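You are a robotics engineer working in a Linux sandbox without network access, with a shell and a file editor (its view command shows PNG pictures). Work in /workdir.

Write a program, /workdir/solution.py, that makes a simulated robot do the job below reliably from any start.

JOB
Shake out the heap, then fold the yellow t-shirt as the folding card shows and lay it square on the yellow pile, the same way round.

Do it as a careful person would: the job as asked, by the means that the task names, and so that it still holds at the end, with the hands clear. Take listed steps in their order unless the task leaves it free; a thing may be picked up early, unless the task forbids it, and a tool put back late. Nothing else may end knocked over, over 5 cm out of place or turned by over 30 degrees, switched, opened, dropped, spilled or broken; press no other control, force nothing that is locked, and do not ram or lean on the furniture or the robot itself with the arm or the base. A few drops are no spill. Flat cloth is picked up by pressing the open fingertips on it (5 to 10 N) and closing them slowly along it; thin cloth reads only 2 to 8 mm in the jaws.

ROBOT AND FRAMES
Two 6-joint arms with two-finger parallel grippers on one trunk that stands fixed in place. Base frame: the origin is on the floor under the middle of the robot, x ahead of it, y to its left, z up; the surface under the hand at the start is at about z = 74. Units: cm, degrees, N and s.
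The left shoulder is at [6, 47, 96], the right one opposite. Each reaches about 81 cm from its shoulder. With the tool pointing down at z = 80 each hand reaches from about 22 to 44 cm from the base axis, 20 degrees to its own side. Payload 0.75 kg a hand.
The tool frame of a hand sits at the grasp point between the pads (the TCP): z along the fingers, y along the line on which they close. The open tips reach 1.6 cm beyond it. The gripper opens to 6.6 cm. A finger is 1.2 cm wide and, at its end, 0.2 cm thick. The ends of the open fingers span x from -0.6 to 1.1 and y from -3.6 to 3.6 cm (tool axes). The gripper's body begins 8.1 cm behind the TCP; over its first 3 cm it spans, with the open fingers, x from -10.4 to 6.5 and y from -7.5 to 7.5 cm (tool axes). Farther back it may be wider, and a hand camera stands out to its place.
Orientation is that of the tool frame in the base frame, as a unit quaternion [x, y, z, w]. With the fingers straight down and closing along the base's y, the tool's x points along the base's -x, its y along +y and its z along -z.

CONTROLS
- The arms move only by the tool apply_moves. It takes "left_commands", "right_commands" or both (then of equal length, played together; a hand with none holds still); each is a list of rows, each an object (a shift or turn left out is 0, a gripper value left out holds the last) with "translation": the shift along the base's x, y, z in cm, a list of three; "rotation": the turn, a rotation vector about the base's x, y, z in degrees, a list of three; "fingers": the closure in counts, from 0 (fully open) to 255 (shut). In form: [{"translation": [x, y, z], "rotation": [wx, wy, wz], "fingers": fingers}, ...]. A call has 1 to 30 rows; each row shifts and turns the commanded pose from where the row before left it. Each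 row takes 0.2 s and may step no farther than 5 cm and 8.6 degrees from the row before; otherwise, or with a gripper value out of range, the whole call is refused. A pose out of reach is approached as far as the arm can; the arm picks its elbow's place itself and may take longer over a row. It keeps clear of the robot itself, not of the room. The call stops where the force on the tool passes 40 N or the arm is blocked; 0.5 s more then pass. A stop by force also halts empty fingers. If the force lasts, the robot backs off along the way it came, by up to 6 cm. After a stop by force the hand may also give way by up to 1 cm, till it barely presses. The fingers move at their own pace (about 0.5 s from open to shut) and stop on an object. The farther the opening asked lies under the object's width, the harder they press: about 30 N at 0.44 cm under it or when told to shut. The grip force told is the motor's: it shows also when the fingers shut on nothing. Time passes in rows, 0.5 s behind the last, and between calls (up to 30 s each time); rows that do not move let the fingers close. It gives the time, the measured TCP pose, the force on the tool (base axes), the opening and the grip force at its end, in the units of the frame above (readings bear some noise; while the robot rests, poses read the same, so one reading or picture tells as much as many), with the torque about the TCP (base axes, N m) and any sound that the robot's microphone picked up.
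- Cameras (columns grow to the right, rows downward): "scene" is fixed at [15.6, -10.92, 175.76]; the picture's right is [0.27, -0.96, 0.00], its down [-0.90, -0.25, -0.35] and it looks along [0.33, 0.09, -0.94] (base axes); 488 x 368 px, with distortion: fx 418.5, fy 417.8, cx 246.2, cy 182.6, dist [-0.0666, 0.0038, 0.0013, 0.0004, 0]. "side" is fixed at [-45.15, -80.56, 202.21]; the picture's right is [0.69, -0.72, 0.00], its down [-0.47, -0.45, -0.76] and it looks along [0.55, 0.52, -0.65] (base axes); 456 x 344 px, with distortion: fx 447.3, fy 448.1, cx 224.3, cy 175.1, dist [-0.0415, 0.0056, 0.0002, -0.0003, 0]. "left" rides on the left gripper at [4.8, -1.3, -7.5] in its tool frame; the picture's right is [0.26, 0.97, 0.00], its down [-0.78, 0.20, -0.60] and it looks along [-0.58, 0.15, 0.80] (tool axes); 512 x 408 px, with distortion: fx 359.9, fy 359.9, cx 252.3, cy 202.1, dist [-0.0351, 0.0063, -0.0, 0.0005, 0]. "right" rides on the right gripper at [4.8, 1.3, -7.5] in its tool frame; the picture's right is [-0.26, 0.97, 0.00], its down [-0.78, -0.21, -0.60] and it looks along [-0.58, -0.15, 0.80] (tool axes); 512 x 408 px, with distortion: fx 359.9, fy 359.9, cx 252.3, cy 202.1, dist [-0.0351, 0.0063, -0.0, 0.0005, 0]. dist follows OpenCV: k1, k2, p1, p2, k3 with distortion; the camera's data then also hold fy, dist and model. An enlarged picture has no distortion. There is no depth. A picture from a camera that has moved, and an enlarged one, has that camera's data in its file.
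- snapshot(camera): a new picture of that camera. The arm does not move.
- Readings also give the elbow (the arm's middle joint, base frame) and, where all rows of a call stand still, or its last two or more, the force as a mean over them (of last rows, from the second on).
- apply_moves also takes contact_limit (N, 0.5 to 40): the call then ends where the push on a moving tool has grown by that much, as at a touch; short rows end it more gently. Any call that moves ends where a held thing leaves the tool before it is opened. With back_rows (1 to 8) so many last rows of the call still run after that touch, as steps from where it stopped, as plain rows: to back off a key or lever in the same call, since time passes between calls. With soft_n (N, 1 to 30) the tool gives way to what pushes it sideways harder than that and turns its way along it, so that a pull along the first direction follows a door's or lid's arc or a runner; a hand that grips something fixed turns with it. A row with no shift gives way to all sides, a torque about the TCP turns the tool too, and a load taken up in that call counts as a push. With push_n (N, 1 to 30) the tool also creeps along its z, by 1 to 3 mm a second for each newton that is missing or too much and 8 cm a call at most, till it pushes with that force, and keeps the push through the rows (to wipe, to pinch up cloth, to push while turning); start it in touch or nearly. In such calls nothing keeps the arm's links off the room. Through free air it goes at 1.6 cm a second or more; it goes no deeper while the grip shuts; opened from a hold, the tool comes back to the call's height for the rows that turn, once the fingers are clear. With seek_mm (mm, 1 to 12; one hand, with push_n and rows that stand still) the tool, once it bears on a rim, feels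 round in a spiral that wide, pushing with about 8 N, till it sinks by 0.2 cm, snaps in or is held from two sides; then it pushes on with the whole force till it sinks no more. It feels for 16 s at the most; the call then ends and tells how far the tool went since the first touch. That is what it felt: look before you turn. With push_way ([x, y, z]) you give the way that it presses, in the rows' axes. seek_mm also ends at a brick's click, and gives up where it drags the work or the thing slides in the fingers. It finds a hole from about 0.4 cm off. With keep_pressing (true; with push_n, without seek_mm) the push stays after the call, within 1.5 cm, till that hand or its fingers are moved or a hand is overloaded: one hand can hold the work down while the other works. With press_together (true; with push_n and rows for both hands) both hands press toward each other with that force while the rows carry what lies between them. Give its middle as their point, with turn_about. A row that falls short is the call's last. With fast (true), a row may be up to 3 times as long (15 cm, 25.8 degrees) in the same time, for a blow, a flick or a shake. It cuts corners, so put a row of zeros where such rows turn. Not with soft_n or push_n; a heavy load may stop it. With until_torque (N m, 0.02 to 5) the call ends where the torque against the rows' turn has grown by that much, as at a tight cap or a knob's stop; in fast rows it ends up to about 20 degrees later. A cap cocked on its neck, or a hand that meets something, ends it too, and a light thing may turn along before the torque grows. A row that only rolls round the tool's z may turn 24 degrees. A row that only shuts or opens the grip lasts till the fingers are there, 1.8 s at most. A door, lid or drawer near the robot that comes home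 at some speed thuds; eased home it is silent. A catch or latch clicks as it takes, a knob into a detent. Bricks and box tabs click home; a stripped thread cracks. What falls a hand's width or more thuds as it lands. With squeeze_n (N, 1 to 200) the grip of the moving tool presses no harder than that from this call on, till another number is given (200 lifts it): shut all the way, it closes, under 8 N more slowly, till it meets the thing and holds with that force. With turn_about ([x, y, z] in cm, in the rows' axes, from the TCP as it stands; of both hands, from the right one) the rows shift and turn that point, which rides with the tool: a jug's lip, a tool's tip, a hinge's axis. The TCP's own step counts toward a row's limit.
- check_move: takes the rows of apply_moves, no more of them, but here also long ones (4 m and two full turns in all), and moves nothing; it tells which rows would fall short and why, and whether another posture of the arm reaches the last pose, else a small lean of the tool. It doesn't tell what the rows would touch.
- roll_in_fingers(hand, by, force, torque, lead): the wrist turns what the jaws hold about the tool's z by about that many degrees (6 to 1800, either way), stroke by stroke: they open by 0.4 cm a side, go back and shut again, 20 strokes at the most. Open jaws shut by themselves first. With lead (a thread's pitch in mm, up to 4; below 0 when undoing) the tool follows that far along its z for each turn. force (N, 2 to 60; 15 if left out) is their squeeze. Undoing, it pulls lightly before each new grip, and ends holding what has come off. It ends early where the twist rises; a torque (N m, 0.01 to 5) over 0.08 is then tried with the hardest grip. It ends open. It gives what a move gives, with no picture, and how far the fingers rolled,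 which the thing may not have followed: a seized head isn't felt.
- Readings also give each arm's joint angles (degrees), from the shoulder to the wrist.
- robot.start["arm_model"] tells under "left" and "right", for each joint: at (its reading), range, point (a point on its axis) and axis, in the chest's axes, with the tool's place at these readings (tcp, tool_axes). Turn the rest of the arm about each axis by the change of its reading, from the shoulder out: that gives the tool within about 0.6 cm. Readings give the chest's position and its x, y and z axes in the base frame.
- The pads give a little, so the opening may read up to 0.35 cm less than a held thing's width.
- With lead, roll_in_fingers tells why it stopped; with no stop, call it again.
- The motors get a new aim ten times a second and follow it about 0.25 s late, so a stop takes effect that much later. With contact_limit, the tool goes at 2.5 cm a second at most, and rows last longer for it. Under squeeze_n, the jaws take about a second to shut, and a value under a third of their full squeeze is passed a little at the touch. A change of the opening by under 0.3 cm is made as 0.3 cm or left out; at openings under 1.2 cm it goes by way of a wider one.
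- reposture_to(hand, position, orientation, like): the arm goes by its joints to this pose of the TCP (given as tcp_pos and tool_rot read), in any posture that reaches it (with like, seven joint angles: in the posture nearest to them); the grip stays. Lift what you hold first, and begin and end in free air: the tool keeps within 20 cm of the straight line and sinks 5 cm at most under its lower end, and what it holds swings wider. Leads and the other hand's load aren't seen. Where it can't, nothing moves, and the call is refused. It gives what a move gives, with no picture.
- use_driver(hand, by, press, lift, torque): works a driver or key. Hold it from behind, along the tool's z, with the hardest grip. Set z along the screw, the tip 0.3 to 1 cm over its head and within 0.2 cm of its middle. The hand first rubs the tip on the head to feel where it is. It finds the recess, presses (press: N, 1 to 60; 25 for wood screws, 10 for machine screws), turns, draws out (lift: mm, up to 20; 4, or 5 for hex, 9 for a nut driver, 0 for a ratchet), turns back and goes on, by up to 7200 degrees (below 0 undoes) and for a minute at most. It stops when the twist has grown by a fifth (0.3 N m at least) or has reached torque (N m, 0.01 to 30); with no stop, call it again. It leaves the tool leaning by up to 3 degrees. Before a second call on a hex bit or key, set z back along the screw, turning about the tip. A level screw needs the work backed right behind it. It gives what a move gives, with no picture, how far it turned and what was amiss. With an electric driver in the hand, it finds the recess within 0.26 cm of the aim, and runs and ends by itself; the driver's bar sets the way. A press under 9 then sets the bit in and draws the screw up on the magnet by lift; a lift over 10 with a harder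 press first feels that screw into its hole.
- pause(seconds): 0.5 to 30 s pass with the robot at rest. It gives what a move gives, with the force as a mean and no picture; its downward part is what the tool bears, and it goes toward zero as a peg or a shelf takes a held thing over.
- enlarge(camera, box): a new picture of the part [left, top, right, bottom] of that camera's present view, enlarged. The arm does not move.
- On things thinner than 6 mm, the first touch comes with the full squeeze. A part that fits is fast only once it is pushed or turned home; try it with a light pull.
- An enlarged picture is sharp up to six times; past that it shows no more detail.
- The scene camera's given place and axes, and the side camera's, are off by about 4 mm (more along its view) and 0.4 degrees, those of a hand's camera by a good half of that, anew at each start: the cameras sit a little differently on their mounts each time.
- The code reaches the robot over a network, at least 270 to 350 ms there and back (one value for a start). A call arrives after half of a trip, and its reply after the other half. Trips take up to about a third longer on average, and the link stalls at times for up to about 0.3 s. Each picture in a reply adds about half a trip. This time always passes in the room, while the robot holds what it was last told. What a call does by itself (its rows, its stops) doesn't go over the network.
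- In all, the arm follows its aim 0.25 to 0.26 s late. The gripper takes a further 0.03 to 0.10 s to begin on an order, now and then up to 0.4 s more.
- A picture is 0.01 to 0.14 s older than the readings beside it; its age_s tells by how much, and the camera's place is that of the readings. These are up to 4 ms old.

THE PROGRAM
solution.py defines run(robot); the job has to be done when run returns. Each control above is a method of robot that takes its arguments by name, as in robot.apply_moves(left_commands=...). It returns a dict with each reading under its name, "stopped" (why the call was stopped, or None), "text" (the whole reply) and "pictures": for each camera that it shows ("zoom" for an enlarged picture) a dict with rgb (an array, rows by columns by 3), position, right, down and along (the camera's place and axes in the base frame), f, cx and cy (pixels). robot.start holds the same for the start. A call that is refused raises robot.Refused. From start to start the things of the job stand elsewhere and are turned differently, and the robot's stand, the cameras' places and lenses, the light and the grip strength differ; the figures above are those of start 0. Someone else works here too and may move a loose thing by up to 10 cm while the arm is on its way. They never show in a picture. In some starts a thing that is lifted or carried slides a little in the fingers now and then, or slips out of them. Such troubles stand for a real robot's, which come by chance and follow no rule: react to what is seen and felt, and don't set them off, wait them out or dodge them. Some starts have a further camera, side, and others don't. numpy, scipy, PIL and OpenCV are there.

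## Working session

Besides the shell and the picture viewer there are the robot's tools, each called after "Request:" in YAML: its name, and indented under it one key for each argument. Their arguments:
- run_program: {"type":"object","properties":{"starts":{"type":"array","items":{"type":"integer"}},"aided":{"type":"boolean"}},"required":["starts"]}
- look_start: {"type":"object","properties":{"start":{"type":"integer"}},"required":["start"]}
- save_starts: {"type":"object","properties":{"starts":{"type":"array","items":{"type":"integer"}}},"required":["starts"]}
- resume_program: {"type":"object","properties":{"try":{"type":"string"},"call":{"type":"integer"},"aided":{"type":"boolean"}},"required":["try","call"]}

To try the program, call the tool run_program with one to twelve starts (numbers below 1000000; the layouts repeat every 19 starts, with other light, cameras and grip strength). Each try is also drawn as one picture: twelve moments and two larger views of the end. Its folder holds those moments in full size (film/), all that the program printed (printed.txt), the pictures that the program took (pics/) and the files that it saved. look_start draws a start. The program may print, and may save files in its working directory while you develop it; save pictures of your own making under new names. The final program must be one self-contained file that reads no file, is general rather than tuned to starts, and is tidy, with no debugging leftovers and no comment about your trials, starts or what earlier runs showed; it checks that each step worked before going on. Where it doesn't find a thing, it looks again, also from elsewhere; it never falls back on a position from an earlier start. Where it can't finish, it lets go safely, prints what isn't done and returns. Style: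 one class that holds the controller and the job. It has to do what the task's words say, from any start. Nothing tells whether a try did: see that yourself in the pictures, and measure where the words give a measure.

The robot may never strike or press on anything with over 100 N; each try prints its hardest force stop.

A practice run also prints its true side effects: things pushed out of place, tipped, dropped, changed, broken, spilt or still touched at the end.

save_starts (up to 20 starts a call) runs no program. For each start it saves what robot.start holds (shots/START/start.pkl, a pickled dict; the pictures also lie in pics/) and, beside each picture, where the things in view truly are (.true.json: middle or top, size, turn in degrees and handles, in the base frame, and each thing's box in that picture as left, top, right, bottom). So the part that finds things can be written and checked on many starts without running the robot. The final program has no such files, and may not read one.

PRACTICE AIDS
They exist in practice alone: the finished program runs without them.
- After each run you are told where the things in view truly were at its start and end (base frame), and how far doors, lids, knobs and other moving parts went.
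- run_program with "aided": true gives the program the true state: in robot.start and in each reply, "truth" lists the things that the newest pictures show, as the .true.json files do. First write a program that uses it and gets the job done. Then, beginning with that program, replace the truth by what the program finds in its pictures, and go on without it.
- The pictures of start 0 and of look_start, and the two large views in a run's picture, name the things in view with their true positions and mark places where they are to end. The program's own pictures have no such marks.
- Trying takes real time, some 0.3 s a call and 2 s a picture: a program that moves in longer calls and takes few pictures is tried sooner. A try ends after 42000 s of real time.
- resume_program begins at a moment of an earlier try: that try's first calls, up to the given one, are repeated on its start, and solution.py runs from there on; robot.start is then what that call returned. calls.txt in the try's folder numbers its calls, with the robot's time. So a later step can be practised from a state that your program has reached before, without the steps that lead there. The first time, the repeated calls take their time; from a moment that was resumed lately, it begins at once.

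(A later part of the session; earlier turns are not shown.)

```bash
cd /workdir && grep "^\[\|^     " tmp/mock/start0/log.txt | sed -e 's/ err.*//' -e 's/wall [0-9]* //' | awk '/^\[/{printf "\n%s",$0; next}{printf " %s",$0}' | tr -s ' ' | cut -c1-170; for k in 4 26 9; do python dev/mock2.py $k >/dev/null; grep "!!\|== end\|push \[" tmp/mock/start$k/log.txt | cut -c1-200; done
```

```text
[1] survey 6r t 2.1 l [20.0, 62.0, 104.0, 0.0, 0.0, 47.0] r [20.0, -66.0, 104.0, 0.0, 0.0, -53.6]
[106] take_loose_corner 11r t 98.6 r [43.8, 0.8, 75.8, 6.0, 7.4, 50.9]
[107] take_loose_corner 5r push t 100.5 r [43.8, 0.8, 74.9, 6.0, 7.4, 50.9]
[108] hang_and_trail 10r t 103.4 r [41.0, -15.0, 142.6, 56.5, 51.6, 50.9]
[109] hang_and_trail 12r t 106.7 r [41.0, -15.0, 142.6, 56.5, 51.6, 50.9]
[110] hang_and_trail 25r t 112.6 r [40.0, -40.3, 89.6, -0.0, 0.0, 50.9]
[112] start 10r t 115.5 l [40.0, 4.4, 75.8, -0.0, -0.0, 0.7]
[113] start 5r push t 117.4 l [40.0, 4.4, 74.9, -0.0, -0.0, 0.7]
[114] hang_and_drape 10r t 120.3 l [46.0, 8.0, 124.6, 35.8, -34.9, 0.7] r [46.0, -41.5, 124.6, 23.3, 3.2, 50.9]
[115] hang_and_drape 12r t 123.6 l [46.0, 8.0, 124.6, 35.8, -34.9, 0.7] r [46.0, -41.5, 124.6, 23.3, 3.2, 50.9]
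[116] hang_and_drape 19r t 128.3 l [28.5, 8.0, 77.6, -0.0, -0.0, 0.7] r [28.5, -39.5, 77.6, -0.0, 0.0, 50.9]
[117] hang_and_drape 5r t 130.2 r [28.5, -39.5, 84.6, -0.0, 0.0, 50.9]
[118] hang_and_drape 6r t 132.3 r [20.0, -66.0, 104.6, 0.0, 0.0, -53.6]
[120] start 11r t 135.4 r [55.6, -6.0, 76.4, 12.8, 14.1, 48.2]
[121] start 5r push t 137.3 r [55.6, -6.0, 74.9, 12.8, 14.1, 48.2]
[122] lay_flat 11r t 140.4 l [52.0, 1.1, 135.2, 65.5, -65.3, 0.7] r [45.8, -34.0, 138.2, 56.6, 18.4, 48.2]
[123] lay_flat 12r t 143.7 l [52.0, 1.1, 135.2, 65.5, -65.3, 0.7] r [45.8, -34.0, 138.2, 56.6, 18.4, 48.2]
[124] lay_flat 30r t 150.6 l [27.5, 5.4, 77.9, 0.0, -0.0, 0.7] r [21.5, -29.7, 81.1, 0.0, 0.0, 48.2]
[125] lay_flat 1r t 151.7 l [25.3, 5.8, 76.1, 0.0, -0.0, 0.7] r [20.9, -29.0, 83.1, 0.0, 0.0, 48.2]
[127] fold_near_side 11r t 154.8 l [34.0, 5.8, 76.6, -15.0, -0.0, 0.7] r [43.5, -29.0, 76.6, -15.0, -0.0, 48.2]
[128] fold_near_side 1r t 155.9 l [34.0, 5.8, 76.0, -15.0, -0.0, 0.7] r [43.5, -29.0, 76.0, -15.0, -0.0, 48.2]
[129] fold_near_side 5r t 157.8 l [34.0, 5.8, 83.0, -15.0, -0.0, 0.7] r [43.5, -29.0, 83.0, -15.0, -0.0, 48.2]
[130] fold_near_side 7r t 160.1 l [20.0, 62.0, 104.6, 0.0, -0.0, 47.0] r [20.0, -66.0, 104.6, 0.0, -0.0, -53.6]
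[134] fold_far_side 10r t 163.0 l [54.6, 3.6, 76.4, 29.5, -1.1, 0.6] r [63.8, -28.6, 76.4, 8.9, 0.6, 1.8]
[135] fold_far_side 5r push t 164.9 l [54.6, 3.6, 74.9, 29.5, -1.1, 0.6] r [63.8, -28.6, 74.9, 8.9, 0.6, 1.8]
[136] fold_far_side 2r t 166.2 l [54.6, 3.8, 76.4, 29.1, -0.7, 0.6] r [64.0, -28.5, 76.4, 9.4, 0.7, 1.8]
[137] fold_far_side 12r t 169.5 l [45.8, 3.7, 76.6, 35.0, 0.1, 0.6] r [36.9, -28.6, 76.6, 31.1, -2.2, 1.8]
[138] fold_far_side 1r t 170.6 l [45.8, 3.7, 76.0, 35.0, 0.1, 0.6] r [36.9, -28.6, 76.0, 30.7, -2.4, 1.8]
[139] fold_far_side 5r t 172.5 l [45.8, 3.7, 83.0, 35.0, 0.1, 0.6] r [36.9, -28.6, 83.0, 35.0, 0.1, 1.8]
[140] fold_far_side 7r t 174.8 l [20.0, 62.0, 104.6, 0.0, -0.0, 47.0] r [20.0, -66.0, 104.6, 0.0, -0.0, -53.6]
[144] fold_hem 11r t 177.9 l [31.0, 3.6, 76.9, 0.0, -0.0, 0.2] r [48.8, 3.6, 76.9, 45.0, 1.4, 0.3]
[145] fold_hem 5r push t 179.8 l [31.0, 3.6, 75.4, 0.0, -0.0, 0.2] r [48.8, 3.6, 75.4, 45.0, 1.4, 0.3]
[146] fold_hem 8r t 182.3 l [31.0, 15.1, 91.1, 0.0, -0.0, 0.2] r [48.8, 15.1, 91.1, 66.4, 32.8, 0.3]
[148] fold_hem 16r t 186.4 l [31.2, -22.7, 77.4, 16.5, -45.6, 0.2] r [49.0, -22.6, 77.4, 41.4, -1.2, 0.3]
[149] fold_hem 1r t 187.5 l [31.2, -22.7, 76.8, 16.7, -46.1, 0.2] r [49.0, -22.6, 76.8, 41.0, -1.5, 0.3]
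[150] fold_hem 5r t 189.4 l [31.2, -22.7, 83.8, 17.2, -47.5, 0.2] r [49.0, -22.6, 83.8, 44.0, 0.2, 0.3]
[151] fold_hem 10r t 192.3 l [20.0, 62.0, 104.6, 0.0, -0.0, 47.0] r [20.0, -66.0, 104.6, 0.0, -0.0, -53.6]
[155] slide_pile 8r t 194.8 l [46.1, 38.4, 76.7, 0.2, -12.0, 91.0]
[156] slide_pile 10r t 197.7 l [48.4, 32.0, 75.1, -2.3, -11.8, 79.0]
[157] slide_pile 6r t 199.8 l [20.0, 62.0, 104.6, 0.0, -0.0, 47.0]
[159] stack 10r t 202.7 l [31.2, -4.2, 77.4, 0.0, -0.0, 1.2] r [49.0, -4.2, 77.4, 11.4, 1.5, 0.6]
[160] stack 5r push t 204.6 l [31.2, -4.2, 75.9, 0.0, -0.0, 1.2] r [49.0, -4.2, 75.9, 11.1, 1.2, 0.6]
[161] stack 30r t 211.5 l [56.1, 25.7, 106.1, 19.6, -3.8, -84.8] r [52.7, 8.2, 106.1, 52.6, 35.1, -85.3]
[162] stack 1r t 212.6 l [56.1, 25.7, 105.5, 19.6, -3.8, -84.8] r [52.7, 8.2, 105.5, 51.9, 34.4, -85.3]
[163] stack 16r t 216.7 l [32.6, 30.3, 81.0, 29.4, -5.7, -84.8] r [29.1, 12.8, 81.0, 35.4, 9.7, -85.3]
[164] stack 1r t 217.8 l [32.6, 30.3, 80.4, 29.4, -5.7, -84.8] r [29.2, 12.8, 80.4, 35.4, 9.7, -85.3]
[165] stack 5r t 219.7 l [32.6, 30.3, 87.4, 29.4, -5.7, -84.8] r [29.2, 12.8, 87.4, 35.9, 11.1, -85.3]
[166] stack 10r t 222.6 l [20.0, 62.0, 104.6, 0.0, -0.0, 47.0] r [20.0, -66.0, 104.6, 0.0, -0.0, -53.6]
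[170] slide_pile 12r t 225.9 l [43.2, 5.3, 76.7, 2.2, 7.1, -101.0]
[171] slide_pile 10r t 228.8 l [46.6, 11.2, 75.1, -0.1, 8.0, -89.0]
[172] slide_pile 9r t 231.5 l [20.0, 62.0, 104.6, 0.0, -0.0, 47.0]
  push [271.5, 9.5, -20.0, 24.0] left [42.0, 49.6, 75.1, 0.3, -12.0, 91.5]
  push [71.5, 9.5, 20.0, -4.0] left [36.4, 12.1, 75.1, 3.8, 11.4, -108.5]
== end call 176 wall 6 t 237.0
  push [257.0, 14.0, -32.0, 24.0] left [60.8, 52.1, 75.1, -2.7, -11.7, 77.0]
  push [45.0, 14.0, 32.0, -4.0] left [39.9, 14.5, 75.1, 8.5, 8.5, -135.0]
== end call 182 wall 7 t 256.1
  push [273.0, 6.5, -16.0, 24.0] left [54.7, 32.4, 75.1, 0.6, -12.0, 93.0]
  push [77.0, 6.5, 0.0, -4.0] right [46.2, -1.2, 75.1, 9.4, 40.9, 77.0]
== end call 175 wall 6 t 238.1
```

Request:
run_program:
  starts: [0,1,2,3,4,5,8,9,11,14,17,26]
  aided: true

```text
start 0: the program ran to its end; ended at 187 s after 99 calls; force stops 0; side effects: none; picture: runs/012_start0/film.png
truly, at the start (base frame, cm): yellow t-shirt middle [40.8, -9.1, 77.5], its own corners (two of the hem, then the upper outer ends) [[42.4, -15.5, 74.1], [38.4, -9.7, 74.1], [43.3, 1.2, 74.1], [45.0, -7.3, 74.1]], the middle of its top edge [43.2, -7.9, 81.6], 17% lying open; folded yellow t-shirt middle [40.5, 24.6, 77.1], turned -85.0 degrees; folded yellow t-shirt middle [41.7, 25.4, 75.0], turned -88.0 degrees; malachite box middle [33.5, -52.6, 75.7], turned -96.0 degrees; azurite box middle [42.7, -52.6, 75.7], turned -83.0 degrees; folding card middle [73.0, 14.4, 88.5], turned -95.0 degrees
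truly, at the end (base frame, cm): yellow t-shirt middle [37.7, -14.8, 75.0], its own corners (two of the hem, then the upper outer ends) [[40.4, 7.6, 74.6], [43.6, 7.8, 75.8], [34.6, -26.2, 77.9], [41.6, -25.9, 75.9]], the middle of its top edge [37.1, -35.6, 74.2], 41% lying open; folded yellow t-shirt middle [40.5, 24.6, 77.1], turned -85.0 degrees; folded yellow t-shirt middle [41.7, 25.4, 75.0], turned -88.0 degrees; folding card middle [73.0, 14.4, 88.5], turned -95.0 degrees
truly, parts that move: brown carton left wall turns from 90 (shut) to 0 (open) degrees: 2 at the start, 2 to 2 on the way, 2 at the end; brown carton left top flap turns from 90 (shut) to 0 (open) degrees: 0 at the start, 0 to 0 on the way, 0 at the end
Traceback (most recent call last):
  File "solution.py", line 1126, in run
    try: main(d)
         ~~~~^^^
  File "solution.py", line 1143, in main
    d.survey(); d.shake_out(); d.fold_near_side(); d.fold_far_side(); d.fold_hem(); d.stack(); d.return_pile()
                                                                      ~~~~~~~~~~^^
  File "solution.py", line 1111, in wrapped
    result = inner(self, *a, **k)
  File "solution.py", line 873, in fold_hem
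    self.take(self.lower_corners, thickness=0.5, **self.HEM_PINCH)
    ~~~~~~~~~^^^^^^^^^^^^^^^^^^^^^^^^^^^^^^^^^^^^^^^^^^^^^^^^^^^^^
  File "solution.py", line 667, in take
    self.pinch(grips, opening, force, thickness)
    ~~~~~~~~~~^^^^^^^^^^^^^^^^^^^^^^^^^^^^^^^^^^
  File "solution.py", line 1084, in pinch
    super().pinch(grips, opening, *a)
    ~~~~~~~~~~~~~^^^^^^^^^^^^^^^^^^^^
  File "solution.py", line 653, in pinch
    self.move({**above(12), 'opening': opening, 'speed': 12}, {}, {**above(1.8 + thickness), 'speed': 3.5})
    ~~~~~~~~~^^^^^^^^^^^^^^^^^^^^^^^^^^^^^^^^^^^^^^^^^^^^^^^^^^^^^^^^^^^^^^^^^^^^^^^^^^^^^^^^^^^^^^^^^^^^^^
  File "solution.py", line 488, in move
    raise RuntimeError(f"a move was stopped ({self.state['stopped']})")
RuntimeError: a move was stopped (stopped in row 8 (left hand): the arm was blocked (arm near the other arm); the commanded pose is now the measured one)

start 1: the program ran to its end; ended at 336 s after 141 calls; force stops 0; side effects: club tee is still touched; picture: runs/012_start1/film.png
truly, at the start (base frame, cm): yellow t-shirt middle [46.6, -0.7, 77.5], its own corners (two of the hem, then the upper outer ends) [[51.2, -5.3, 74.1], [44.9, -2.4, 74.1], [43.4, 9.5, 74.1], [49.2, 3.1, 74.1]], the middle of its top edge [48.0, 1.6, 81.6], 17% lying open; folded yellow t-shirt middle [46.7, 21.5, 77.1], turned -80.0 degrees; folded yellow t-shirt middle [47.8, 22.8, 75.0], turned -83.0 degrees
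truly, at the end (base frame, cm): yellow t-shirt middle [38.2, -20.1, 75.9], its own corners (two of the hem, then the upper outer ends) [[50.8, -2.4, 77.0], [28.9, 2.6, 79.5], [22.2, -31.7, 80.7], [60.3, -24.0, 74.1]], the middle of its top edge [38.7, -39.8, 74.2], 71% lying open; malachite box middle [33.5, -52.6, 75.7], turned -96.0 degrees; folded yellow t-shirt middle [46.7, 21.5, 77.1], turned -80.0 degrees; folded yellow t-shirt middle [47.8, 22.8, 75.0], turned -83.0 degrees; azurite box middle [42.7, -52.6, 75.7], turned -83.0 degrees; amethyst box middle [33.5, -62.8, 75.7], turned -85.0 degrees
truly, parts that move: brown carton left bottom flap turns from 90 (shut) to 0 (open) degrees: 0 at the start, 0 to 0 on the way, 0 at the end; brown carton front bottom flap turns from 90 (shut) to 0 (open) degrees: 0 at the start, 0 to 0 on the way, 0 at the end; brown carton left top flap turns from 90 (shut) to 0 (open) degrees: 0 at the start, 0 to 0 on the way, 0 at the end

start 2: the program ran to its end; ended at 321 s after 148 calls; force stops 0; side effects: none; picture: runs/012_start2/film.png
truly, at the start (base frame, cm): yellow t-shirt middle [42.2, -2.9, 77.5], its own corners (two of the hem, then the upper outer ends) [[42.4, -9.4, 74.1], [39.8, -3.0, 74.1], [46.9, 6.6, 74.1], [46.7, -2.0, 74.1]], the middle of its top edge [44.8, -2.2, 81.6], 17% lying open; folded yellow t-shirt middle [51.0, 27.2, 77.1], turned -73.0 degrees; folded yellow t-shirt middle [52.0, 28.5, 75.0], turned -75.0 degrees; malachite box middle [33.5, -52.6, 75.7], turned -96.0 degrees; azurite box middle [42.7, -52.6, 75.7], turned -83.0 degrees
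truly, at the end (base frame, cm): yellow t-shirt middle [39.2, -14.5, 75.0], its own corners (two of the hem, then the upper outer ends) [[26.6, 7.5, 74.7], [44.6, 8.7, 74.7], [38.3, -26.5, 76.3], [44.2, -25.0, 76.2]], the middle of its top edge [41.3, -36.6, 74.2], 44% lying open; amethyst box middle [33.5, -62.8, 75.7], turned -85.0 degrees; malachite box middle [33.5, -52.6, 75.7], turned -96.0 degrees; brown carton left bottom flap middle [35.0, -78.5, 74.8], turned to 0.0 degrees (shut 90.0, open 0.0); pyrite box middle [42.7, -62.8, 75.7], turned -93.0 degrees; brown carton front bottom flap middle [34.6, -82.0, 74.2], turned to 0.0 degrees (shut 90.0, open 0.0); azurite box middle [42.7, -52.6, 75.7], turned -83.0 degrees; brown carton left wall middle [43.0, -78.5, 74.8], turned to 2.0 degrees (shut 90.0, open 0.0); brown carton middle [43.0, -82.0, 74.2], turned -90.0 degrees
truly, parts that move: brown carton left bottom flap turns from 90 (shut) to 0 (open) degrees: 0 at the start, 0 to 0 on the way, 0 at the end; brown carton front bottom flap turns from 90 (shut) to 0 (open) degrees: 0 at the start, 0 to 0 on the way, 0 at the end; brown carton left wall turns from 90 (shut) to 0 (open) degrees: 2 at the start, 2 to 2 on the way, 2 at the end; brown carton left top flap turns from 90 (shut) to 0 (open) degrees: 0 at the start, 0 to 0 on the way, 0 at the end; brown carton back bottom flap turns from 90 (shut) to 0 (open) degrees: 0 at the start, 0 to 0 on the way, 0 at the end
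Traceback (most recent call last):
  File "solution.py", line 1126, in run
    try: main(d)
         ~~~~^^^
  File "solution.py", line 1143, in main
    d.survey(); d.shake_out(); d.fold_near_side(); d.fold_far_side(); d.fold_hem(); d.stack(); d.return_pile()
                                                                      ~~~~~~~~~~^^
  File "solution.py", line 1111, in wrapped
    result = inner(self, *a, **k)
  File "solution.py", line 873, in fold_hem
    self.take(self.lower_corners, thickness=0.5, **self.HEM_PINCH)
    ~~~~~~~~~^^^^^^^^^^^^^^^^^^^^^^^^^^^^^^^^^^^^^^^^^^^^^^^^^^^^^
  File "solution.py", line 675, in take
    raise RuntimeError('the fingers did not catch the cloth')
RuntimeError: the fingers did not catch the cloth

start 3: the program ran to its end; ended at 323 s after 141 calls; force stops 0; side effects: club tee is still touched; picture: runs/012_start3/film.png
truly, at the start (base frame, cm): yellow t-shirt middle [44.9, -8.4, 77.5], its own corners (two of the hem, then the upper outer ends) [[47.4, -14.4, 74.1], [42.6, -9.3, 74.1], [45.9, 2.2, 74.1], [48.7, -5.9, 74.1]], the middle of its top edge [47.1, -6.7, 81.6], 17% lying open; folded yellow t-shirt middle [40.7, 22.7, 77.1], turned -85.0 degrees; folded yellow t-shirt middle [41.9, 23.5, 75.0], turned -87.0 degrees
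truly, at the end (base frame, cm): yellow t-shirt middle [39.9, -17.3, 75.3], its own corners (two of the hem, then the upper outer ends) [[53.1, 7.5, 74.4], [31.2, -4.5, 74.7], [23.5, -28.7, 82.3], [66.7, -22.2, 74.1]], the middle of its top edge [41.7, -36.5, 74.2], 80% lying open; malachite box middle [33.5, -52.6, 75.7], turned -96.0 degrees; azurite box middle [42.7, -52.6, 75.7], turned -83.0 degrees
truly, parts that move: brown carton left top flap turns from 90 (shut) to 0 (open) degrees: 0 at the start, 0 to 0 on the way, 0 at the end

start 4: the program ran to its end; ended at 157 s after 79 calls; force stops 0; side effects: club tee is still touched; picture: runs/012_start4/film.png
truly, at the start (base frame, cm): yellow t-shirt middle [39.3, -1.8, 77.5], its own corners (two of the hem, then the upper outer ends) [[40.6, -8.1, 74.1], [36.9, -2.3, 74.1], [42.3, 8.4, 74.1], [43.6, -0.1, 74.1]], the middle of its top edge [41.7, -0.6, 81.6], 17% lying open; folded yellow t-shirt middle [37.4, 36.2, 77.1], turned -85.0 degrees; folded yellow t-shirt middle [38.6, 37.1, 75.0], turned -87.0 degrees; folding card middle [67.6, 3.0, 88.5], turned -74.0 degrees
truly, at the end (base frame, cm): yellow t-shirt middle [38.2, -26.4, 77.1], its own corners (two of the hem, then the upper outer ends) [[46.3, -13.8, 74.2], [47.7, -27.2, 74.2], [32.2, -28.3, 74.1], [32.7, -34.5, 82.0]], the middle of its top edge [32.2, -30.6, 81.5], 30% lying open; malachite box middle [28.5, -47.6, 75.7], turned -96.0 degrees; azurite box middle [37.7, -47.6, 75.7], turned -83.0 degrees; amethyst box middle [28.5, -57.8, 75.7], turned -85.0 degrees; folded yellow t-shirt middle [37.4, 36.2, 77.1], turned -85.0 degrees; pyrite box middle [37.7, -57.8, 75.7], turned -93.0 degrees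; folded yellow t-shirt middle [38.6, 37.1, 75.0], turned -87.0 degrees; folding card middle [67.6, 3.0, 88.5], turned -74.0 degrees; label feeder middle [53.6, -53.0, 77.7], turned -90.0 degrees
Traceback (most recent call last):
  File "solution.py", line 1126, in run
    try: main(d)
         ~~~~^^^
  File "solution.py", line 1143, in main
    d.survey(); d.shake_out(); d.fold_near_side(); d.fold_far_side(); d.fold_hem(); d.stack(); d.return_pile()
                ~~~~~~~~~~~^^
  File "solution.py", line 689, in shake_out
    if sleeve_and_hem and self.lay_face_down():
                          ~~~~~~~~~~~~~~~~~~^^
  File "solution.py", line 1111, in wrapped
    result = inner(self, *a, **k)
  File "solution.py", line 749, in lay_face_down
    self.lay_flat()
    ~~~~~~~~~~~~~^^
  File "solution.py", line 1111, in wrapped
    result = inner(self, *a, **k)
  File "solution.py", line 785, in lay_flat
    self.move(stage(first, 2), {'rows': 2}, {hand: [poses[hand] for poses in stages] for hand in HANDS}, speed=4)
    ~~~~~~~~~^^^^^^^^^^^^^^^^^^^^^^^^^^^^^^^^^^^^^^^^^^^^^^^^^^^^^^^^^^^^^^^^^^^^^^^^^^^^^^^^^^^^^^^^^^^^^^^^^^^^
  File "solution.py", line 486, in move
    raise RuntimeError(f'the shirt slipped from the {hand} hand')
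RuntimeError: the shirt slipped from the left hand

start 5: the program ran to its end; ended at 190 s after 90 calls; force stops 0; side effects: club tee is still touched; picture: runs/012_start5/film.png
truly, at the start (base frame, cm): yellow t-shirt middle [41.0, 1.0, 77.5], its own corners (two of the hem, then the upper outer ends) [[45.1, -4.0, 74.1], [39.1, -0.5, 74.1], [38.9, 11.5, 74.1], [44.0, 4.5, 74.1]], the middle of its top edge [42.6, 3.2, 81.6], 17% lying open; folded yellow t-shirt middle [46.2, 42.4, 77.1], turned -90.0 degrees; folded yellow t-shirt middle [47.1, 42.8, 75.0], turned -92.0 degrees; folding card middle [79.0, 29.4, 88.5], turned -98.0 degrees; malachite box middle [33.5, -42.6, 75.7], turned -96.0 degrees; azurite box middle [42.7, -42.6, 75.7], turned -83.0 degrees
truly, at the end (base frame, cm): yellow t-shirt middle [56.3, -7.5, 82.6], its own corners (two of the hem, then the upper outer ends) [[51.2, -30.3, 75.3], [49.8, -16.9, 76.1], [56.5, -0.7, 102.4], [54.5, -7.4, 74.1]], the middle of its top edge [52.9, -4.0, 83.6], 23% lying open; azurite box middle [42.7, -42.6, 75.7], turned -83.0 degrees; malachite box middle [33.5, -42.6, 75.7], turned -96.0 degrees; label feeder middle [58.6, -48.0, 77.7], turned -90.0 degrees; pyrite box middle [42.7, -52.8, 75.7], turned -93.0 degrees; amethyst box middle [33.5, -52.8, 75.7], turned -85.0 degrees; folding card middle [79.0, 29.4, 88.5], turned -98.0 degrees; brown carton left wall middle [43.0, -68.5, 74.8], turned to 2.0 degrees (shut 90.0, open 0.0)
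truly, parts that move: brown carton left bottom flap turns from 90 (shut) to 0 (open) degrees: 0 at the start, 0 to 0 on the way, 0 at the end; brown carton front bottom flap turns from 90 (shut) to 0 (open) degrees: 0 at the start, 0 to 0 on the way, 0 at the end; brown carton left wall turns from 90 (shut) to 0 (open) degrees: 2 at the start, 2 to 2 on the way, 2 at the end; brown carton back bottom flap turns from 90 (shut) to 0 (open) degrees: 0 at the start, 0 to 0 on the way, 0 at the end; brown carton back wall turns from 90 (shut) to 0 (open) degrees: 178 at the start, 178 to 178 on the way, 178 at the end; brown carton left top flap turns from 90 (shut) to 0 (open) degrees: 0 at the start, 0 to 0 on the way, 0 at the end
Traceback (most recent call last):
  File "solution.py", line 1126, in run
    try: main(d)
         ~~~~^^^
  File "solution.py", line 1143, in main
    d.survey(); d.shake_out(); d.fold_near_side(); d.fold_far_side(); d.fold_hem(); d.stack(); d.return_pile()
                ~~~~~~~~~~~^^
  File "solution.py", line 689, in shake_out
    if sleeve_and_hem and self.lay_face_down():
                          ~~~~~~~~~~~~~~~~~~^^
  File "solution.py", line 1111, in wrapped
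    result = inner(self, *a, **k)
  File "solution.py", line 749, in lay_face_down
    self.lay_flat()
    ~~~~~~~~~~~~~^^
  File "solution.py", line 1111, in wrapped
    result = inner(self, *a, **k)
  File "solution.py", line 785, in lay_flat
    self.move(stage(first, 2), {'rows': 2}, {hand: [poses[hand] for poses in stages] for hand in HANDS}, speed=4)
    ~~~~~~~~~^^^^^^^^^^^^^^^^^^^^^^^^^^^^^^^^^^^^^^^^^^^^^^^^^^^^^^^^^^^^^^^^^^^^^^^^^^^^^^^^^^^^^^^^^^^^^^^^^^^^
  File "solution.py", line 486, in move
    raise RuntimeError(f'the shirt slipped from the {hand} hand')
RuntimeError: the shirt slipped from the right hand

start 8: the program ran to its end; ended at 285 s after 124 calls; force stops 0; side effects: club tee is still touched; picture: runs/012_start8/film.png
truly, at the start (base frame, cm): yellow t-shirt middle [35.3, -5.7, 77.5], its own corners (two of the hem, then the upper outer ends) [[36.0, -12.1, 74.1], [32.9, -5.9, 74.1], [39.3, 4.2, 74.1], [39.7, -4.4, 74.1]], the middle of its top edge [37.8, -4.8, 81.6], 17% lying open; folded yellow t-shirt middle [44.0, 32.8, 77.1], turned -76.0 degrees; folded yellow t-shirt middle [45.1, 34.1, 75.0], turned -79.0 degrees; folding card middle [75.4, 21.9, 88.5], turned -87.0 degrees
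truly, at the end (base frame, cm): yellow t-shirt middle [50.5, -1.7, 76.4], its own corners (two of the hem, then the upper outer ends) [[24.9, 6.9, 74.2], [54.6, 9.6, 74.2], [65.2, -1.7, 74.2], [58.2, -0.9, 81.0]], the middle of its top edge [59.7, -7.6, 75.1], 29% lying open; malachite box middle [28.5, -47.6, 75.7], turned -96.0 degrees; azurite box middle [37.7, -47.6, 75.7], turned -83.0 degrees; amethyst box middle [28.5, -57.8, 75.7], turned -85.0 degrees; folded yellow t-shirt middle [44.0, 32.8, 77.1], turned -76.0 degrees; folded yellow t-shirt middle [45.1, 34.1, 75.0], turned -79.0 degrees; pyrite box middle [37.7, -57.8, 75.7], turned -93.0 degrees; label feeder middle [53.6, -53.0, 77.7], turned -90.0 degrees
truly, parts that move: brown carton left bottom flap turns from 90 (shut) to 0 (open) degrees: 0 at the start, 0 to 0 on the way, 0 at the end; brown carton front bottom flap turns from 90 (shut) to 0 (open) degrees: 0 at the start, 0 to 0 on the way, 0 at the end; brown carton left wall turns from 90 (shut) to 0 (open) degrees: 2 at the start, 2 to 2 on the way, 2 at the end; brown carton back bottom flap turns from 90 (shut) to 0 (open) degrees: 0 at the start, 0 to 0 on the way, 0 at the end; brown carton left top flap turns from 90 (shut) to 0 (open) degrees: 0 at the start, 0 to 0 on the way, 0 at the end; brown carton front top flap turns from 90 (shut) to 0 (open) degrees: 0 at the start, 0 to 0 on the way, 0 at the end; brown carton back wall turns from 90 (shut) to 0 (open) degrees: 178 at the start, 178 to 178 on the way, 178 at the end
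Traceback (most recent call last):
  File "solution.py", line 1126, in run
    try: main(d)
         ~~~~^^^
  File "solution.py", line 1143, in main
    d.survey(); d.shake_out(); d.fold_near_side(); d.fold_far_side(); d.fold_hem(); d.stack(); d.return_pile()
                ~~~~~~~~~~~^^
  File "solution.py", line 689, in shake_out
    if sleeve_and_hem and self.lay_face_down():
                          ~~~~~~~~~~~~~~~~~~^^
  File "solution.py", line 1111, in wrapped
    result = inner(self, *a, **k)
  File "solution.py", line 751, in lay_face_down
    if not self.lies_open():
           ~~~~~~~~~~~~~~^^
  File "solution.py", line 809, in lies_open
    distances = self.fit()
  File "solution.py", line 1079, in fit
    d = super().fit(*a, **k); self.looks[-1]['frame'] = self.frame.copy(); say('  fit', r1(self.frame), round(float(np.mean(d < 2)), 2), {h: r1(local(self.where(h), self.frame)) for h in self.held}); self.dump(); return d
  File "solution.py", line 799, in fit
    expect(telling.sum() > 30, 'the outline of the shirt is not to be seen')
    ~~~~~~^^^^^^^^^^^^^^^^^^^^^^^^^^^^^^^^^^^^^^^^^^^^^^^^^^^^^^^^^^^^^^^^^^
  File "solution.py", line 1048, in expect
    if not (SOFT and any(w in complaint for w in SOFT)): _expect(condition, complaint)
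                                                         ~~~~~~~^^^^^^^^^^^^^^^^^^^^^^
  File "solution.py", line 48, in expect
    raise RuntimeError(complaint)
RuntimeError: the outline of the shirt is not to be seen

start 9: the program ran to its end; ended at 206 s after 98 calls; force stops 0; side effects: club tee is still touched; picture: runs/012_start9/film.png
truly, at the start (base frame, cm): yellow t-shirt middle [48.5, -10.9, 77.5], its own corners (two of the hem, then the upper outer ends) [[50.7, -17.1, 74.1], [46.2, -11.8, 74.1], [50.0, -0.4, 74.1], [52.5, -8.7, 74.1]], the middle of its top edge [50.7, -9.4, 81.6], 17% lying open; folded yellow t-shirt middle [50.2, 18.7, 77.1], turned -83.0 degrees; folded yellow t-shirt middle [51.4, 19.7, 75.0], turned -86.0 degrees; malachite box middle [38.5, -57.6, 75.7], turned -96.0 degrees; azurite box middle [47.7, -57.6, 75.7], turned -83.0 degrees
truly, at the end (base frame, cm): yellow t-shirt middle [47.8, -23.7, 111.7], its own corners (two of the hem, then the upper outer ends) [[48.7, -0.9, 124.2], [49.6, -3.0, 95.0], [35.8, -34.1, 88.1], [52.1, -33.9, 134.1]], the middle of its top edge [51.8, -35.0, 110.3], 22% lying open
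truly, parts that move: brown carton left bottom flap turns from 90 (shut) to 0 (open) degrees: 0 at the start, 0 to 0 on the way, 0 at the end; brown carton front bottom flap turns from 90 (shut) to 0 (open) degrees: 0 at the start, 0 to 0 on the way, 0 at the end; brown carton left wall turns from 90 (shut) to 0 (open) degrees: 2 at the start, 2 to 2 on the way, 2 at the end; brown carton left top flap turns from 90 (shut) to 0 (open) degrees: 0 at the start, 0 to 0 on the way, 0 at the end
Traceback (most recent call last):
  File "solution.py", line 1126, in run
    try: main(d)
         ~~~~^^^
  File "solution.py", line 1143, in main
    d.survey(); d.shake_out(); d.fold_near_side(); d.fold_far_side(); d.fold_hem(); d.stack(); d.return_pile()
                ~~~~~~~~~~~^^
  File "solution.py", line 689, in shake_out
    if sleeve_and_hem and self.lay_face_down():
                          ~~~~~~~~~~~~~~~~~~^^
  File "solution.py", line 1111, in wrapped
    result = inner(self, *a, **k)
  File "solution.py", line 749, in lay_face_down
    self.lay_flat()
    ~~~~~~~~~~~~~^^
  File "solution.py", line 1111, in wrapped
    result = inner(self, *a, **k)
  File "solution.py", line 782, in lay_flat
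    self.move(self.raised(HANDS, 5), stage(first, 13, 24), speed=7)
    ~~~~~~~~~^^^^^^^^^^^^^^^^^^^^^^^^^^^^^^^^^^^^^^^^^^^^^^^^^^^^^^
  File "solution.py", line 486, in move
    raise RuntimeError(f'the shirt slipped from the {hand} hand')
RuntimeError: the shirt slipped from the left hand

start 11: the program ran to its end; ended at 265 s after 128 calls; force stops 0; side effects: none; picture: runs/012_start11/film.png
truly, at the start (base frame, cm): yellow t-shirt middle [46.3, -10.3, 77.5], its own corners (two of the hem, then the upper outer ends) [[48.3, -16.5, 74.1], [44.0, -11.0, 74.1], [48.2, 0.2, 74.1], [50.4, -8.1, 74.1]], the middle of its top edge [48.6, -8.8, 81.6], 17% lying open; folded yellow t-shirt middle [44.8, 21.5, 77.1], turned -81.0 degrees; folded yellow t-shirt middle [46.0, 22.7, 75.0], turned -84.0 degrees; malachite box middle [33.5, -62.6, 75.7], turned -96.0 degrees; folding card middle [76.3, 7.4, 88.5], turned -70.0 degrees; azurite box middle [42.7, -62.6, 75.7], turned -83.0 degrees
truly, at the end (base frame, cm): yellow t-shirt middle [38.8, -18.6, 75.0], its own corners (two of the hem, then the upper outer ends) [[28.8, 5.2, 74.5], [45.5, 5.1, 74.5], [37.6, -29.6, 76.3], [45.3, -27.6, 74.8]], the middle of its top edge [40.6, -39.9, 74.2], 46% lying open; folded yellow t-shirt middle [44.8, 21.5, 77.1], turned -81.0 degrees; folded yellow t-shirt middle [46.0, 22.7, 75.0], turned -84.0 degrees; folding card middle [76.3, 7.4, 88.5], turned -70.0 degrees
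truly, parts that move: brown carton left bottom flap turns from 90 (shut) to 0 (open) degrees: 0 at the start, 0 to 0 on the way, 0 at the end; brown carton front bottom flap turns from 90 (shut) to 0 (open) degrees: 0 at the start, 0 to 0 on the way, 0 at the end; brown carton left wall turns from 90 (shut) to 0 (open) degrees: 2 at the start, 2 to 2 on the way, 2 at the end
Traceback (most recent call last):
  File "solution.py", line 1126, in run
    try: main(d)
         ~~~~^^^
  File "solution.py", line 1143, in main
    d.survey(); d.shake_out(); d.fold_near_side(); d.fold_far_side(); d.fold_hem(); d.stack(); d.return_pile()
                                                                      ~~~~~~~~~~^^
  File "solution.py", line 1111, in wrapped
    result = inner(self, *a, **k)
  File "solution.py", line 873, in fold_hem
    self.take(self.lower_corners, thickness=0.5, **self.HEM_PINCH)
    ~~~~~~~~~^^^^^^^^^^^^^^^^^^^^^^^^^^^^^^^^^^^^^^^^^^^^^^^^^^^^^
  File "solution.py", line 667, in take
    self.pinch(grips, opening, force, thickness)
    ~~~~~~~~~~^^^^^^^^^^^^^^^^^^^^^^^^^^^^^^^^^^
  File "solution.py", line 1084, in pinch
    super().pinch(grips, opening, *a)
    ~~~~~~~~~~~~~^^^^^^^^^^^^^^^^^^^^
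  File "solution.py", line 653, in pinch
    self.move({**above(12), 'opening': opening, 'speed': 12}, {}, {**above(1.8 + thickness), 'speed': 3.5})
    ~~~~~~~~~^^^^^^^^^^^^^^^^^^^^^^^^^^^^^^^^^^^^^^^^^^^^^^^^^^^^^^^^^^^^^^^^^^^^^^^^^^^^^^^^^^^^^^^^^^^^^^
  File "solution.py", line 488, in move
    raise RuntimeError(f"a move was stopped ({self.state['stopped']})")
RuntimeError: a move was stopped (stopped in row 8 (left hand): the arm was blocked (arm near the other arm); the commanded pose is now the measured one)

start 14: the program ran to its end; ended at 329 s after 140 calls; force stops 0; side effects: none; picture: runs/012_start14/film.png
truly, at the start (base frame, cm): yellow t-shirt middle [48.4, -2.7, 77.5], its own corners (two of the hem, then the upper outer ends) [[52.3, -7.9, 74.1], [46.4, -4.1, 74.1], [46.8, 7.8, 74.1], [51.5, 0.6, 74.1]], the middle of its top edge [50.1, -0.6, 81.6], 17% lying open; folded yellow t-shirt middle [46.1, 20.3, 77.1], turned -83.0 degrees; folded yellow t-shirt middle [47.3, 21.4, 75.0], turned -85.0 degrees; azurite box middle [47.7, -57.6, 75.7], turned -83.0 degrees; label feeder middle [63.6, -63.0, 77.7], turned -90.0 degrees; pyrite box middle [47.7, -67.8, 75.7], turned -93.0 degrees; amethyst box middle [38.5, -67.8, 75.7], turned -85.0 degrees
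truly, at the end (base frame, cm): yellow t-shirt middle [41.6, -22.9, 73.0], its own corners (two of the hem, then the upper outer ends) [[61.5, -1.9, 74.5], [28.3, 3.4, 71.4], [28.2, -31.6, 56.9], [60.3, -30.4, 74.1]], the middle of its top edge [38.3, -43.9, 74.2], 75% lying open; amethyst box middle [38.5, -67.8, 75.7], turned -85.0 degrees; malachite box middle [38.5, -57.6, 75.7], turned -96.0 degrees; brown carton left bottom flap middle [40.0, -83.5, 74.8], turned to 0.0 degrees (shut 90.0, open 0.0); pyrite box middle [47.7, -67.8, 75.7], turned -93.0 degrees; azurite box middle [47.7, -57.6, 75.7], turned -83.0 degrees; brown carton front bottom flap middle [39.6, -87.0, 74.2], turned to 0.0 degrees (shut 90.0, open 0.0)
truly, parts that move: brown carton left bottom flap turns from 90 (shut) to 0 (open) degrees: 0 at the start, 0 to 0 on the way, 0 at the end; brown carton front bottom flap turns from 90 (shut) to 0 (open) degrees: 0 at the start, 0 to 0 on the way, 0 at the end; brown carton left wall turns from 90 (shut) to 0 (open) degrees: 2 at the start, 2 to 2 on the way, 2 at the end; brown carton left top flap turns from 90 (shut) to 0 (open) degrees: 0 at the start, 0 to 0 on the way, 0 at the end

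start 17: the program ran to its end; ended at 321 s after 141 calls; force stops 0; side effects: club tee is still touched; picture: runs/012_start17/film.png
truly, at the start (base frame, cm): yellow t-shirt middle [39.3, -3.4, 77.5], its own corners (two of the hem, then the upper outer ends) [[41.0, -9.7, 74.1], [36.9, -4.1, 74.1], [41.8, 6.9, 74.1], [43.5, -1.5, 74.1]], the middle of its top edge [41.7, -2.1, 81.6], 17% lying open; folded yellow t-shirt middle [38.4, 34.9, 77.1], turned -100.0 degrees; folded yellow t-shirt middle [39.4, 34.5, 75.0], turned -103.0 degrees; folding card middle [69.3, 21.8, 88.5], turned -77.0 degrees; malachite box middle [28.5, -47.6, 75.7], turned -96.0 degrees; azurite box middle [37.7, -47.6, 75.7], turned -83.0 degrees
truly, at the end (base frame, cm): yellow t-shirt middle [39.1, -19.3, 75.5], its own corners (two of the hem, then the upper outer ends) [[53.2, 0.2, 74.2], [30.2, 5.6, 74.8], [22.6, -29.6, 82.3], [64.7, -27.8, 74.1]], the middle of its top edge [38.2, -39.3, 74.2], 77% lying open; malachite box middle [28.5, -47.6, 75.7], turned -96.0 degrees; azurite box middle [37.7, -47.6, 75.7], turned -83.0 degrees; amethyst box middle [28.5, -57.8, 75.7], turned -85.0 degrees; folded yellow t-shirt middle [38.4, 34.9, 77.1], turned -100.0 degrees; folded yellow t-shirt middle [39.4, 34.5, 75.0], turned -103.0 degrees; pyrite box middle [37.7, -57.8, 75.7], turned -93.0 degrees; label feeder middle [53.6, -53.0, 77.7], turned -90.0 degrees; folding card middle [69.3, 21.8, 88.5], turned -77.0 degrees; brown carton left bottom flap middle [30.0, -73.5, 74.8], turned to 0.0 degrees (shut 90.0, open 0.0)
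truly, parts that move: brown carton left bottom flap turns from 90 (shut) to 0 (open) degrees: 0 at the start, 0 to 0 on the way, 0 at the end; brown carton front bottom flap turns from 90 (shut) to 0 (open) degrees: 0 at the start, 0 to 0 on the way, 0 at the end; brown carton left wall turns from 90 (shut) to 0 (open) degrees: 2 at the start, 2 to 2 on the way, 2 at the end; brown carton back bottom flap turns from 90 (shut) to 0 (open) degrees: 0 at the start, 0 to 0 on the way, 0 at the end; brown carton left top flap turns from 90 (shut) to 0 (open) degrees: 0 at the start, 0 to 0 on the way, 0 at the end; brown carton back wall turns from 90 (shut) to 0 (open) degrees: 178 at the start, 178 to 178 on the way, 178 at the end

start 26: the program ran to its end; ended at 233 s after 117 calls; force stops 0; side effects: club tee is still touched; picture: runs/012_start26/film.png
truly, at the start (base frame, cm): yellow t-shirt middle [44.1, 7.4, 77.5], its own corners (two of the hem, then the upper outer ends) [[46.2, 1.2, 74.1], [41.8, 6.6, 74.1], [45.7, 17.9, 74.1], [48.1, 9.6, 74.1]], the middle of its top edge [46.4, 8.8, 81.6], 17% lying open; folded yellow t-shirt middle [52.7, 39.7, 77.1], turned -100.0 degrees; folded yellow t-shirt middle [53.7, 39.2, 75.0], turned -102.0 degrees; malachite box middle [38.5, -37.6, 75.7], turned -96.0 degrees; azurite box middle [47.7, -37.6, 75.7], turned -83.0 degrees
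truly, at the end (base frame, cm): yellow t-shirt middle [39.8, -5.5, 74.9], its own corners (two of the hem, then the upper outer ends) [[29.1, 19.3, 73.3], [44.6, 17.7, 76.3], [37.7, -16.7, 75.4], [45.0, -11.4, 77.0]], the middle of its top edge [43.6, -26.7, 74.2], 41% lying open; folded yellow t-shirt middle [52.7, 39.7, 77.1], turned -100.0 degrees; folded yellow t-shirt middle [53.7, 39.2, 75.0], turned -102.0 degrees
truly, parts that move: brown carton left bottom flap turns from 90 (shut) to 0 (open) degrees: 0 at the start, 0 to 0 on the way, 0 at the end; brown carton left wall turns from 90 (shut) to 0 (open) degrees: 2 at the start, 2 to 2 on the way, 2 at the end; brown carton back wall turns from 90 (shut) to 0 (open) degrees: 178 at the start, 178 to 178 on the way, 178 at the end; brown carton left top flap turns from 90 (shut) to 0 (open) degrees: 0 at the start, 0 to 0 on the way, 0 at the end; brown carton front top flap turns from 90 (shut) to 0 (open) degrees: 0 at the start, 0 to 0 on the way, 0 at the end
Traceback (most recent call last):
  File "solution.py", line 1126, in run
    try: main(d)
         ~~~~^^^
  File "solution.py", line 1143, in main
    d.survey(); d.shake_out(); d.fold_near_side(); d.fold_far_side(); d.fold_hem(); d.stack(); d.return_pile()
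                                                                      ~~~~~~~~~~^^
  File "solution.py", line 1111, in wrapped
    result = inner(self, *a, **k)
  File "solution.py", line 873, in fold_hem
    self.take(self.lower_corners, thickness=0.5, **self.HEM_PINCH)
    ~~~~~~~~~^^^^^^^^^^^^^^^^^^^^^^^^^^^^^^^^^^^^^^^^^^^^^^^^^^^^^
  File "solution.py", line 675, in take
    raise RuntimeError('the fingers did not catch the cloth')
RuntimeError: the fingers did not catch the cloth
```

```bash
cd /workdir && for k in 0 1 2 3 4 5 8 9 11 14 17 26; do echo "--- $k"; grep "^==\|^!!\|  fit" runs/012_start$k/log.txt | grep -v "survey\|calibrate\|Traceback" | sed -e 's/== //' -e 's/call //' -e 's/ wall / w/' -e "s/{'left'.*//" | tr '\n' ';' | cut -c1-900; echo; done
```

```text
--- 0
take_loose_corner 54 w63 t 66.1;hang_and_trail 57 w250 t 76.9;hang_and_drape 63 w940 t 99.5;lay_face_down 71 w1826 t 125.9;lay_flat 71 w1826 t 125.9;  fit [38.6, -25.6, -91.2] 0.61 ;fold_near_side 76 w2159 t 140.4;  fit [37.4, -25.5, -90.9] 0.78 {};fold_far_side 83 w2315 t 149.5;!! EXPECT the sides did not fold to the right width;fold_hem 93 w2693 t 172.1;end 99 w2706 t 186.9;

--- 1
take_loose_corner 55 w68 t 71.6;hang_and_trail 58 w182 t 78.9;hang_and_drape 64 w776 t 101.6;lay_face_down 72 w1722 t 127.9;lay_flat 72 w1722 t 127.9;  fit [44.4, -29.8, -83.9] 0.36 ;hang_and_trail 80 w2206 t 149.4;hang_and_drape 86 w2587 t 167.9;lay_face_down 94 w2947 t 189.5;lay_flat 94 w2947 t 189.5;  fit [44.1, -29.9, -82.3] 0.37 ;hang_and_trail 102 w3414 t 211.2;hang_and_drape 108 w3958 t 233.7;lay_face_down 116 w4443 t 259.4;lay_flat 116 w4443 t 259.4;  fit [40.3, -30.8, -92.1] 0.54 ;hang_and_trail 124 w4764 t 280.4;hang_and_drape 130 w5180 t 299.7;lay_face_down 138 w5552 t 321.4;lay_flat 138 w5552 t 321.4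;!! TIME UP;end 141 w5818 t 335.4;

--- 2
take_loose_corner 52 w66 t 69.5;hang_and_trail 55 w229 t 80.4;hang_and_drape 61 w889 t 103.1;lay_face_down 69 w1705 t 126.4;lay_flat 69 w1705 t 126.4;  fit [42.9, -22.4, -73.4] 0.53 ;hang_and_trail 77 w2262 t 148.2;hang_and_drape 83 w2718 t 170.6;lay_face_down 91 w3588 t 192.5;lay_flat 91 w3588 t 192.5;  fit [39.3, -27.1, -91.9] 0.69 ;lay_flat 101 w4299 t 223.3;  fit [42.7, -24.8, -77.9] 0.63 ;fold_near_side 106 w4545 t 238.2;  fit [40.5, -24.9, -82.9] 0.74 {};fold_far_side 113 w4738 t 252.6;!! EXPECT the sides did not fold to the right width;fold_hem 128 w5229 t 281.6;end 148 w5266 t 320.5;

--- 3
take_loose_corner 50 w58 t 61.3;hang_and_trail 53 w152 t 68.4;hang_and_drape 59 w921 t 90.7;lay_face_down 67 w1690 t 112.0;lay_flat 67 w1690 t 112.0;  fit [43.2, -22.1, -80.4] 0.43 ;hang_and_trail 75 w2143 t 132.4;hang_and_drape 81 w2558 t 151.2;lay_face_down 89 w2988 t 176.4;lay_flat 89 w2988 t 176.4;  fit [45.5, -24.7, -94.7] 0.32 ;hang_and_trail 97 w3468 t 197.4;hang_and_drape 103 w3930 t 219.8;lay_face_down 111 w4336 t 241.1;lay_flat 111 w4336 t 241.1;  fit [45.3, -21.4, -75.0] 0.4 ;hang_and_trail 119 w4665 t 262.0;hang_and_drape 125 w5047 t 280.2;lay_face_down 133 w5331 t 301.6;lay_flat 133 w5331 t 301.6;  fit [44.1, -22.3, -77.5] 0.47 ;hang_and_trail 141 w5708 t 322.5;!! TIME UP;end 141 w5708 t 322.5;

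--- 4
take_loose_corner 54 w65 t 67.9;hang_and_trail 57 w302 t 78.5;hang_and_drape 63 w1089 t 101.4;lay_face_down 76 w2331 t 142.4;lay_flat 76 w2331 t 142.4;end 79 w2593 t 156.6;

--- 5
take_loose_corner 48 w56 t 59.2;hang_and_trail 51 w245 t 70.3;hang_and_drape 57 w737 t 88.3;lay_face_down 65 w1636 t 114.2;lay_flat 65 w1636 t 114.2;  fit [41.8, -19.0, -92.6] 0.41 ;hang_and_trail 73 w2158 t 135.5;hang_and_drape 79 w2550 t 154.4;lay_face_down 87 w2971 t 177.0;lay_flat 87 w2971 t 177.0;end 90 w3288 t 189.6;

--- 8
take_loose_corner 48 w59 t 62.0;hang_and_trail 51 w266 t 72.7;hang_and_drape 57 w910 t 95.1;lay_face_down 65 w1692 t 117.7;lay_flat 65 w1692 t 117.7;  fit [44.5, -22.2, -73.3] 0.52 ;hang_and_trail 73 w2192 t 139.2;hang_and_drape 79 w2597 t 157.9;lay_face_down 87 w3076 t 183.2;lay_flat 87 w3076 t 183.2;  fit [39.2, -25.7, -92.6] 0.54 ;hang_and_trail 95 w3583 t 204.7;hang_and_drape 101 w4040 t 227.5;lay_face_down 119 w4785 t 268.7;lay_flat 119 w4785 t 268.7;!! EXPECT the outline of the shirt is not to be seen;    d = super().fit(*a, **k); self.looks[-1]['frame'] = self.frame.copy(); say('  fit', r1(self.frame), round(float(np.mean(d < 2)), 2), {h: r1(local(self.where(h), self.frame)) for h in self.held}); self.dump(); return d;end 124 w5137 t 284.5;

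--- 9
take_loose_corner 48 w56 t 58.3;hang_and_trail 51 w150 t 65.4;hang_and_drape 57 w761 t 83.9;lay_face_down 65 w1713 t 109.8;lay_flat 65 w1713 t 109.8;  fit [42.1, -27.2, -85.6] 0.54 ;hang_and_trail 73 w2226 t 130.6;hang_and_drape 79 w2709 t 153.4;lay_face_down 87 w3110 t 174.9;lay_flat 87 w3110 t 174.9;  fit [45.3, -26.2, -70.9] 0.64 ;lay_flat 97 w3658 t 203.3;end 98 w3719 t 206.1;

--- 11
take_loose_corner 56 w63 t 67.2;hang_and_trail 59 w268 t 77.8;hang_and_drape 65 w974 t 99.9;lay_face_down 73 w1720 t 121.2;lay_flat 73 w1720 t 121.2;  fit [42.7, -26.7, -73.3] 0.44 ;hang_and_trail 81 w2155 t 141.7;hang_and_drape 87 w2550 t 160.2;lay_face_down 95 w2964 t 185.2;lay_flat 95 w2964 t 185.2;  fit [43.3, -29.3, -77.3] 0.65 ;lay_flat 105 w3531 t 215.2;  fit [41.9, -29.3, -82.6] 0.66 ;fold_near_side 110 w3791 t 229.4;  fit [40.8, -29.1, -85.0] 0.88 {};fold_far_side 117 w3905 t 238.8;!! EXPECT the sides did not fold to the right width;fold_hem 127 w4212 t 261.1;end 128 w4214 t 265.3;

--- 14
take_loose_corner 50 w58 t 59.1;hang_and_trail 53 w158 t 65.7;hang_and_drape 59 w835 t 88.3;lay_face_down 67 w1724 t 113.5;lay_flat 67 w1724 t 113.5;  fit [43.0, -29.8, -93.2] 0.43 ;hang_and_trail 75 w2170 t 134.3;hang_and_drape 81 w2562 t 152.7;lay_face_down 89 w2977 t 177.6;lay_flat 89 w2977 t 177.6;  fit [44.5, -31.3, -87.3] 0.42 ;hang_and_trail 97 w3455 t 198.4;hang_and_drape 103 w3826 t 217.2;lay_face_down 111 w4366 t 242.7;lay_flat 111 w4366 t 242.7;  fit [46.3, -27.5, -96.1] 0.34 ;hang_and_trail 119 w4742 t 265.1;hang_and_drape 125 w5091 t 283.7;lay_face_down 133 w5405 t 308.3;lay_flat 133 w5405 t 308.3;  fit [42.4, -31.4, -91.9] 0.57 ;!! TIME UP;end 140 w5730 t 328.6;

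--- 17
take_loose_corner 52 w62 t 61.7;hang_and_trail 55 w151 t 68.5;hang_and_drape 61 w770 t 90.9;lay_face_down 69 w1727 t 117.1;lay_flat 69 w1727 t 117.1;  fit [44.0, -22.7, -78.3] 0.35 ;hang_and_trail 77 w2206 t 138.2;hang_and_drape 83 w2607 t 156.4;lay_face_down 91 w3041 t 177.9;lay_flat 91 w3041 t 177.9;  fit [43.4, -21.4, -73.0] 0.35 ;hang_and_trail 99 w3601 t 199.4;hang_and_drape 105 w4047 t 221.9;lay_face_down 113 w4428 t 243.2;lay_flat 113 w4428 t 243.2;  fit [46.0, -25.0, -70.5] 0.48 ;hang_and_trail 121 w4776 t 264.8;hang_and_drape 127 w5139 t 283.4;lay_face_down 135 w5401 t 304.5;lay_flat 135 w5401 t 304.5;  fit [45.8, -25.2, -72.1] 0.44 ;!! TIME UP;end 141 w5703 t 321.1;

--- 26
take_loose_corner 52 w61 t 63.7;hang_and_trail 61 w706 t 94.8;hang_and_drape 67 w1272 t 113.4;lay_face_down 75 w1935 t 135.3;lay_flat 75 w1935 t 135.3;  fit [43.1, -16.9, -80.7] 0.71 ;fold_near_side 80 w2245 t 149.8;  fit [41.4, -17.4, -82.9] 0.87 {};fold_far_side 87 w2399 t 160.0;!! EXPECT the sides did not fold to the right width;fold_hem 97 w2793 t 182.1;end 117 w4025 t 232.6;
```

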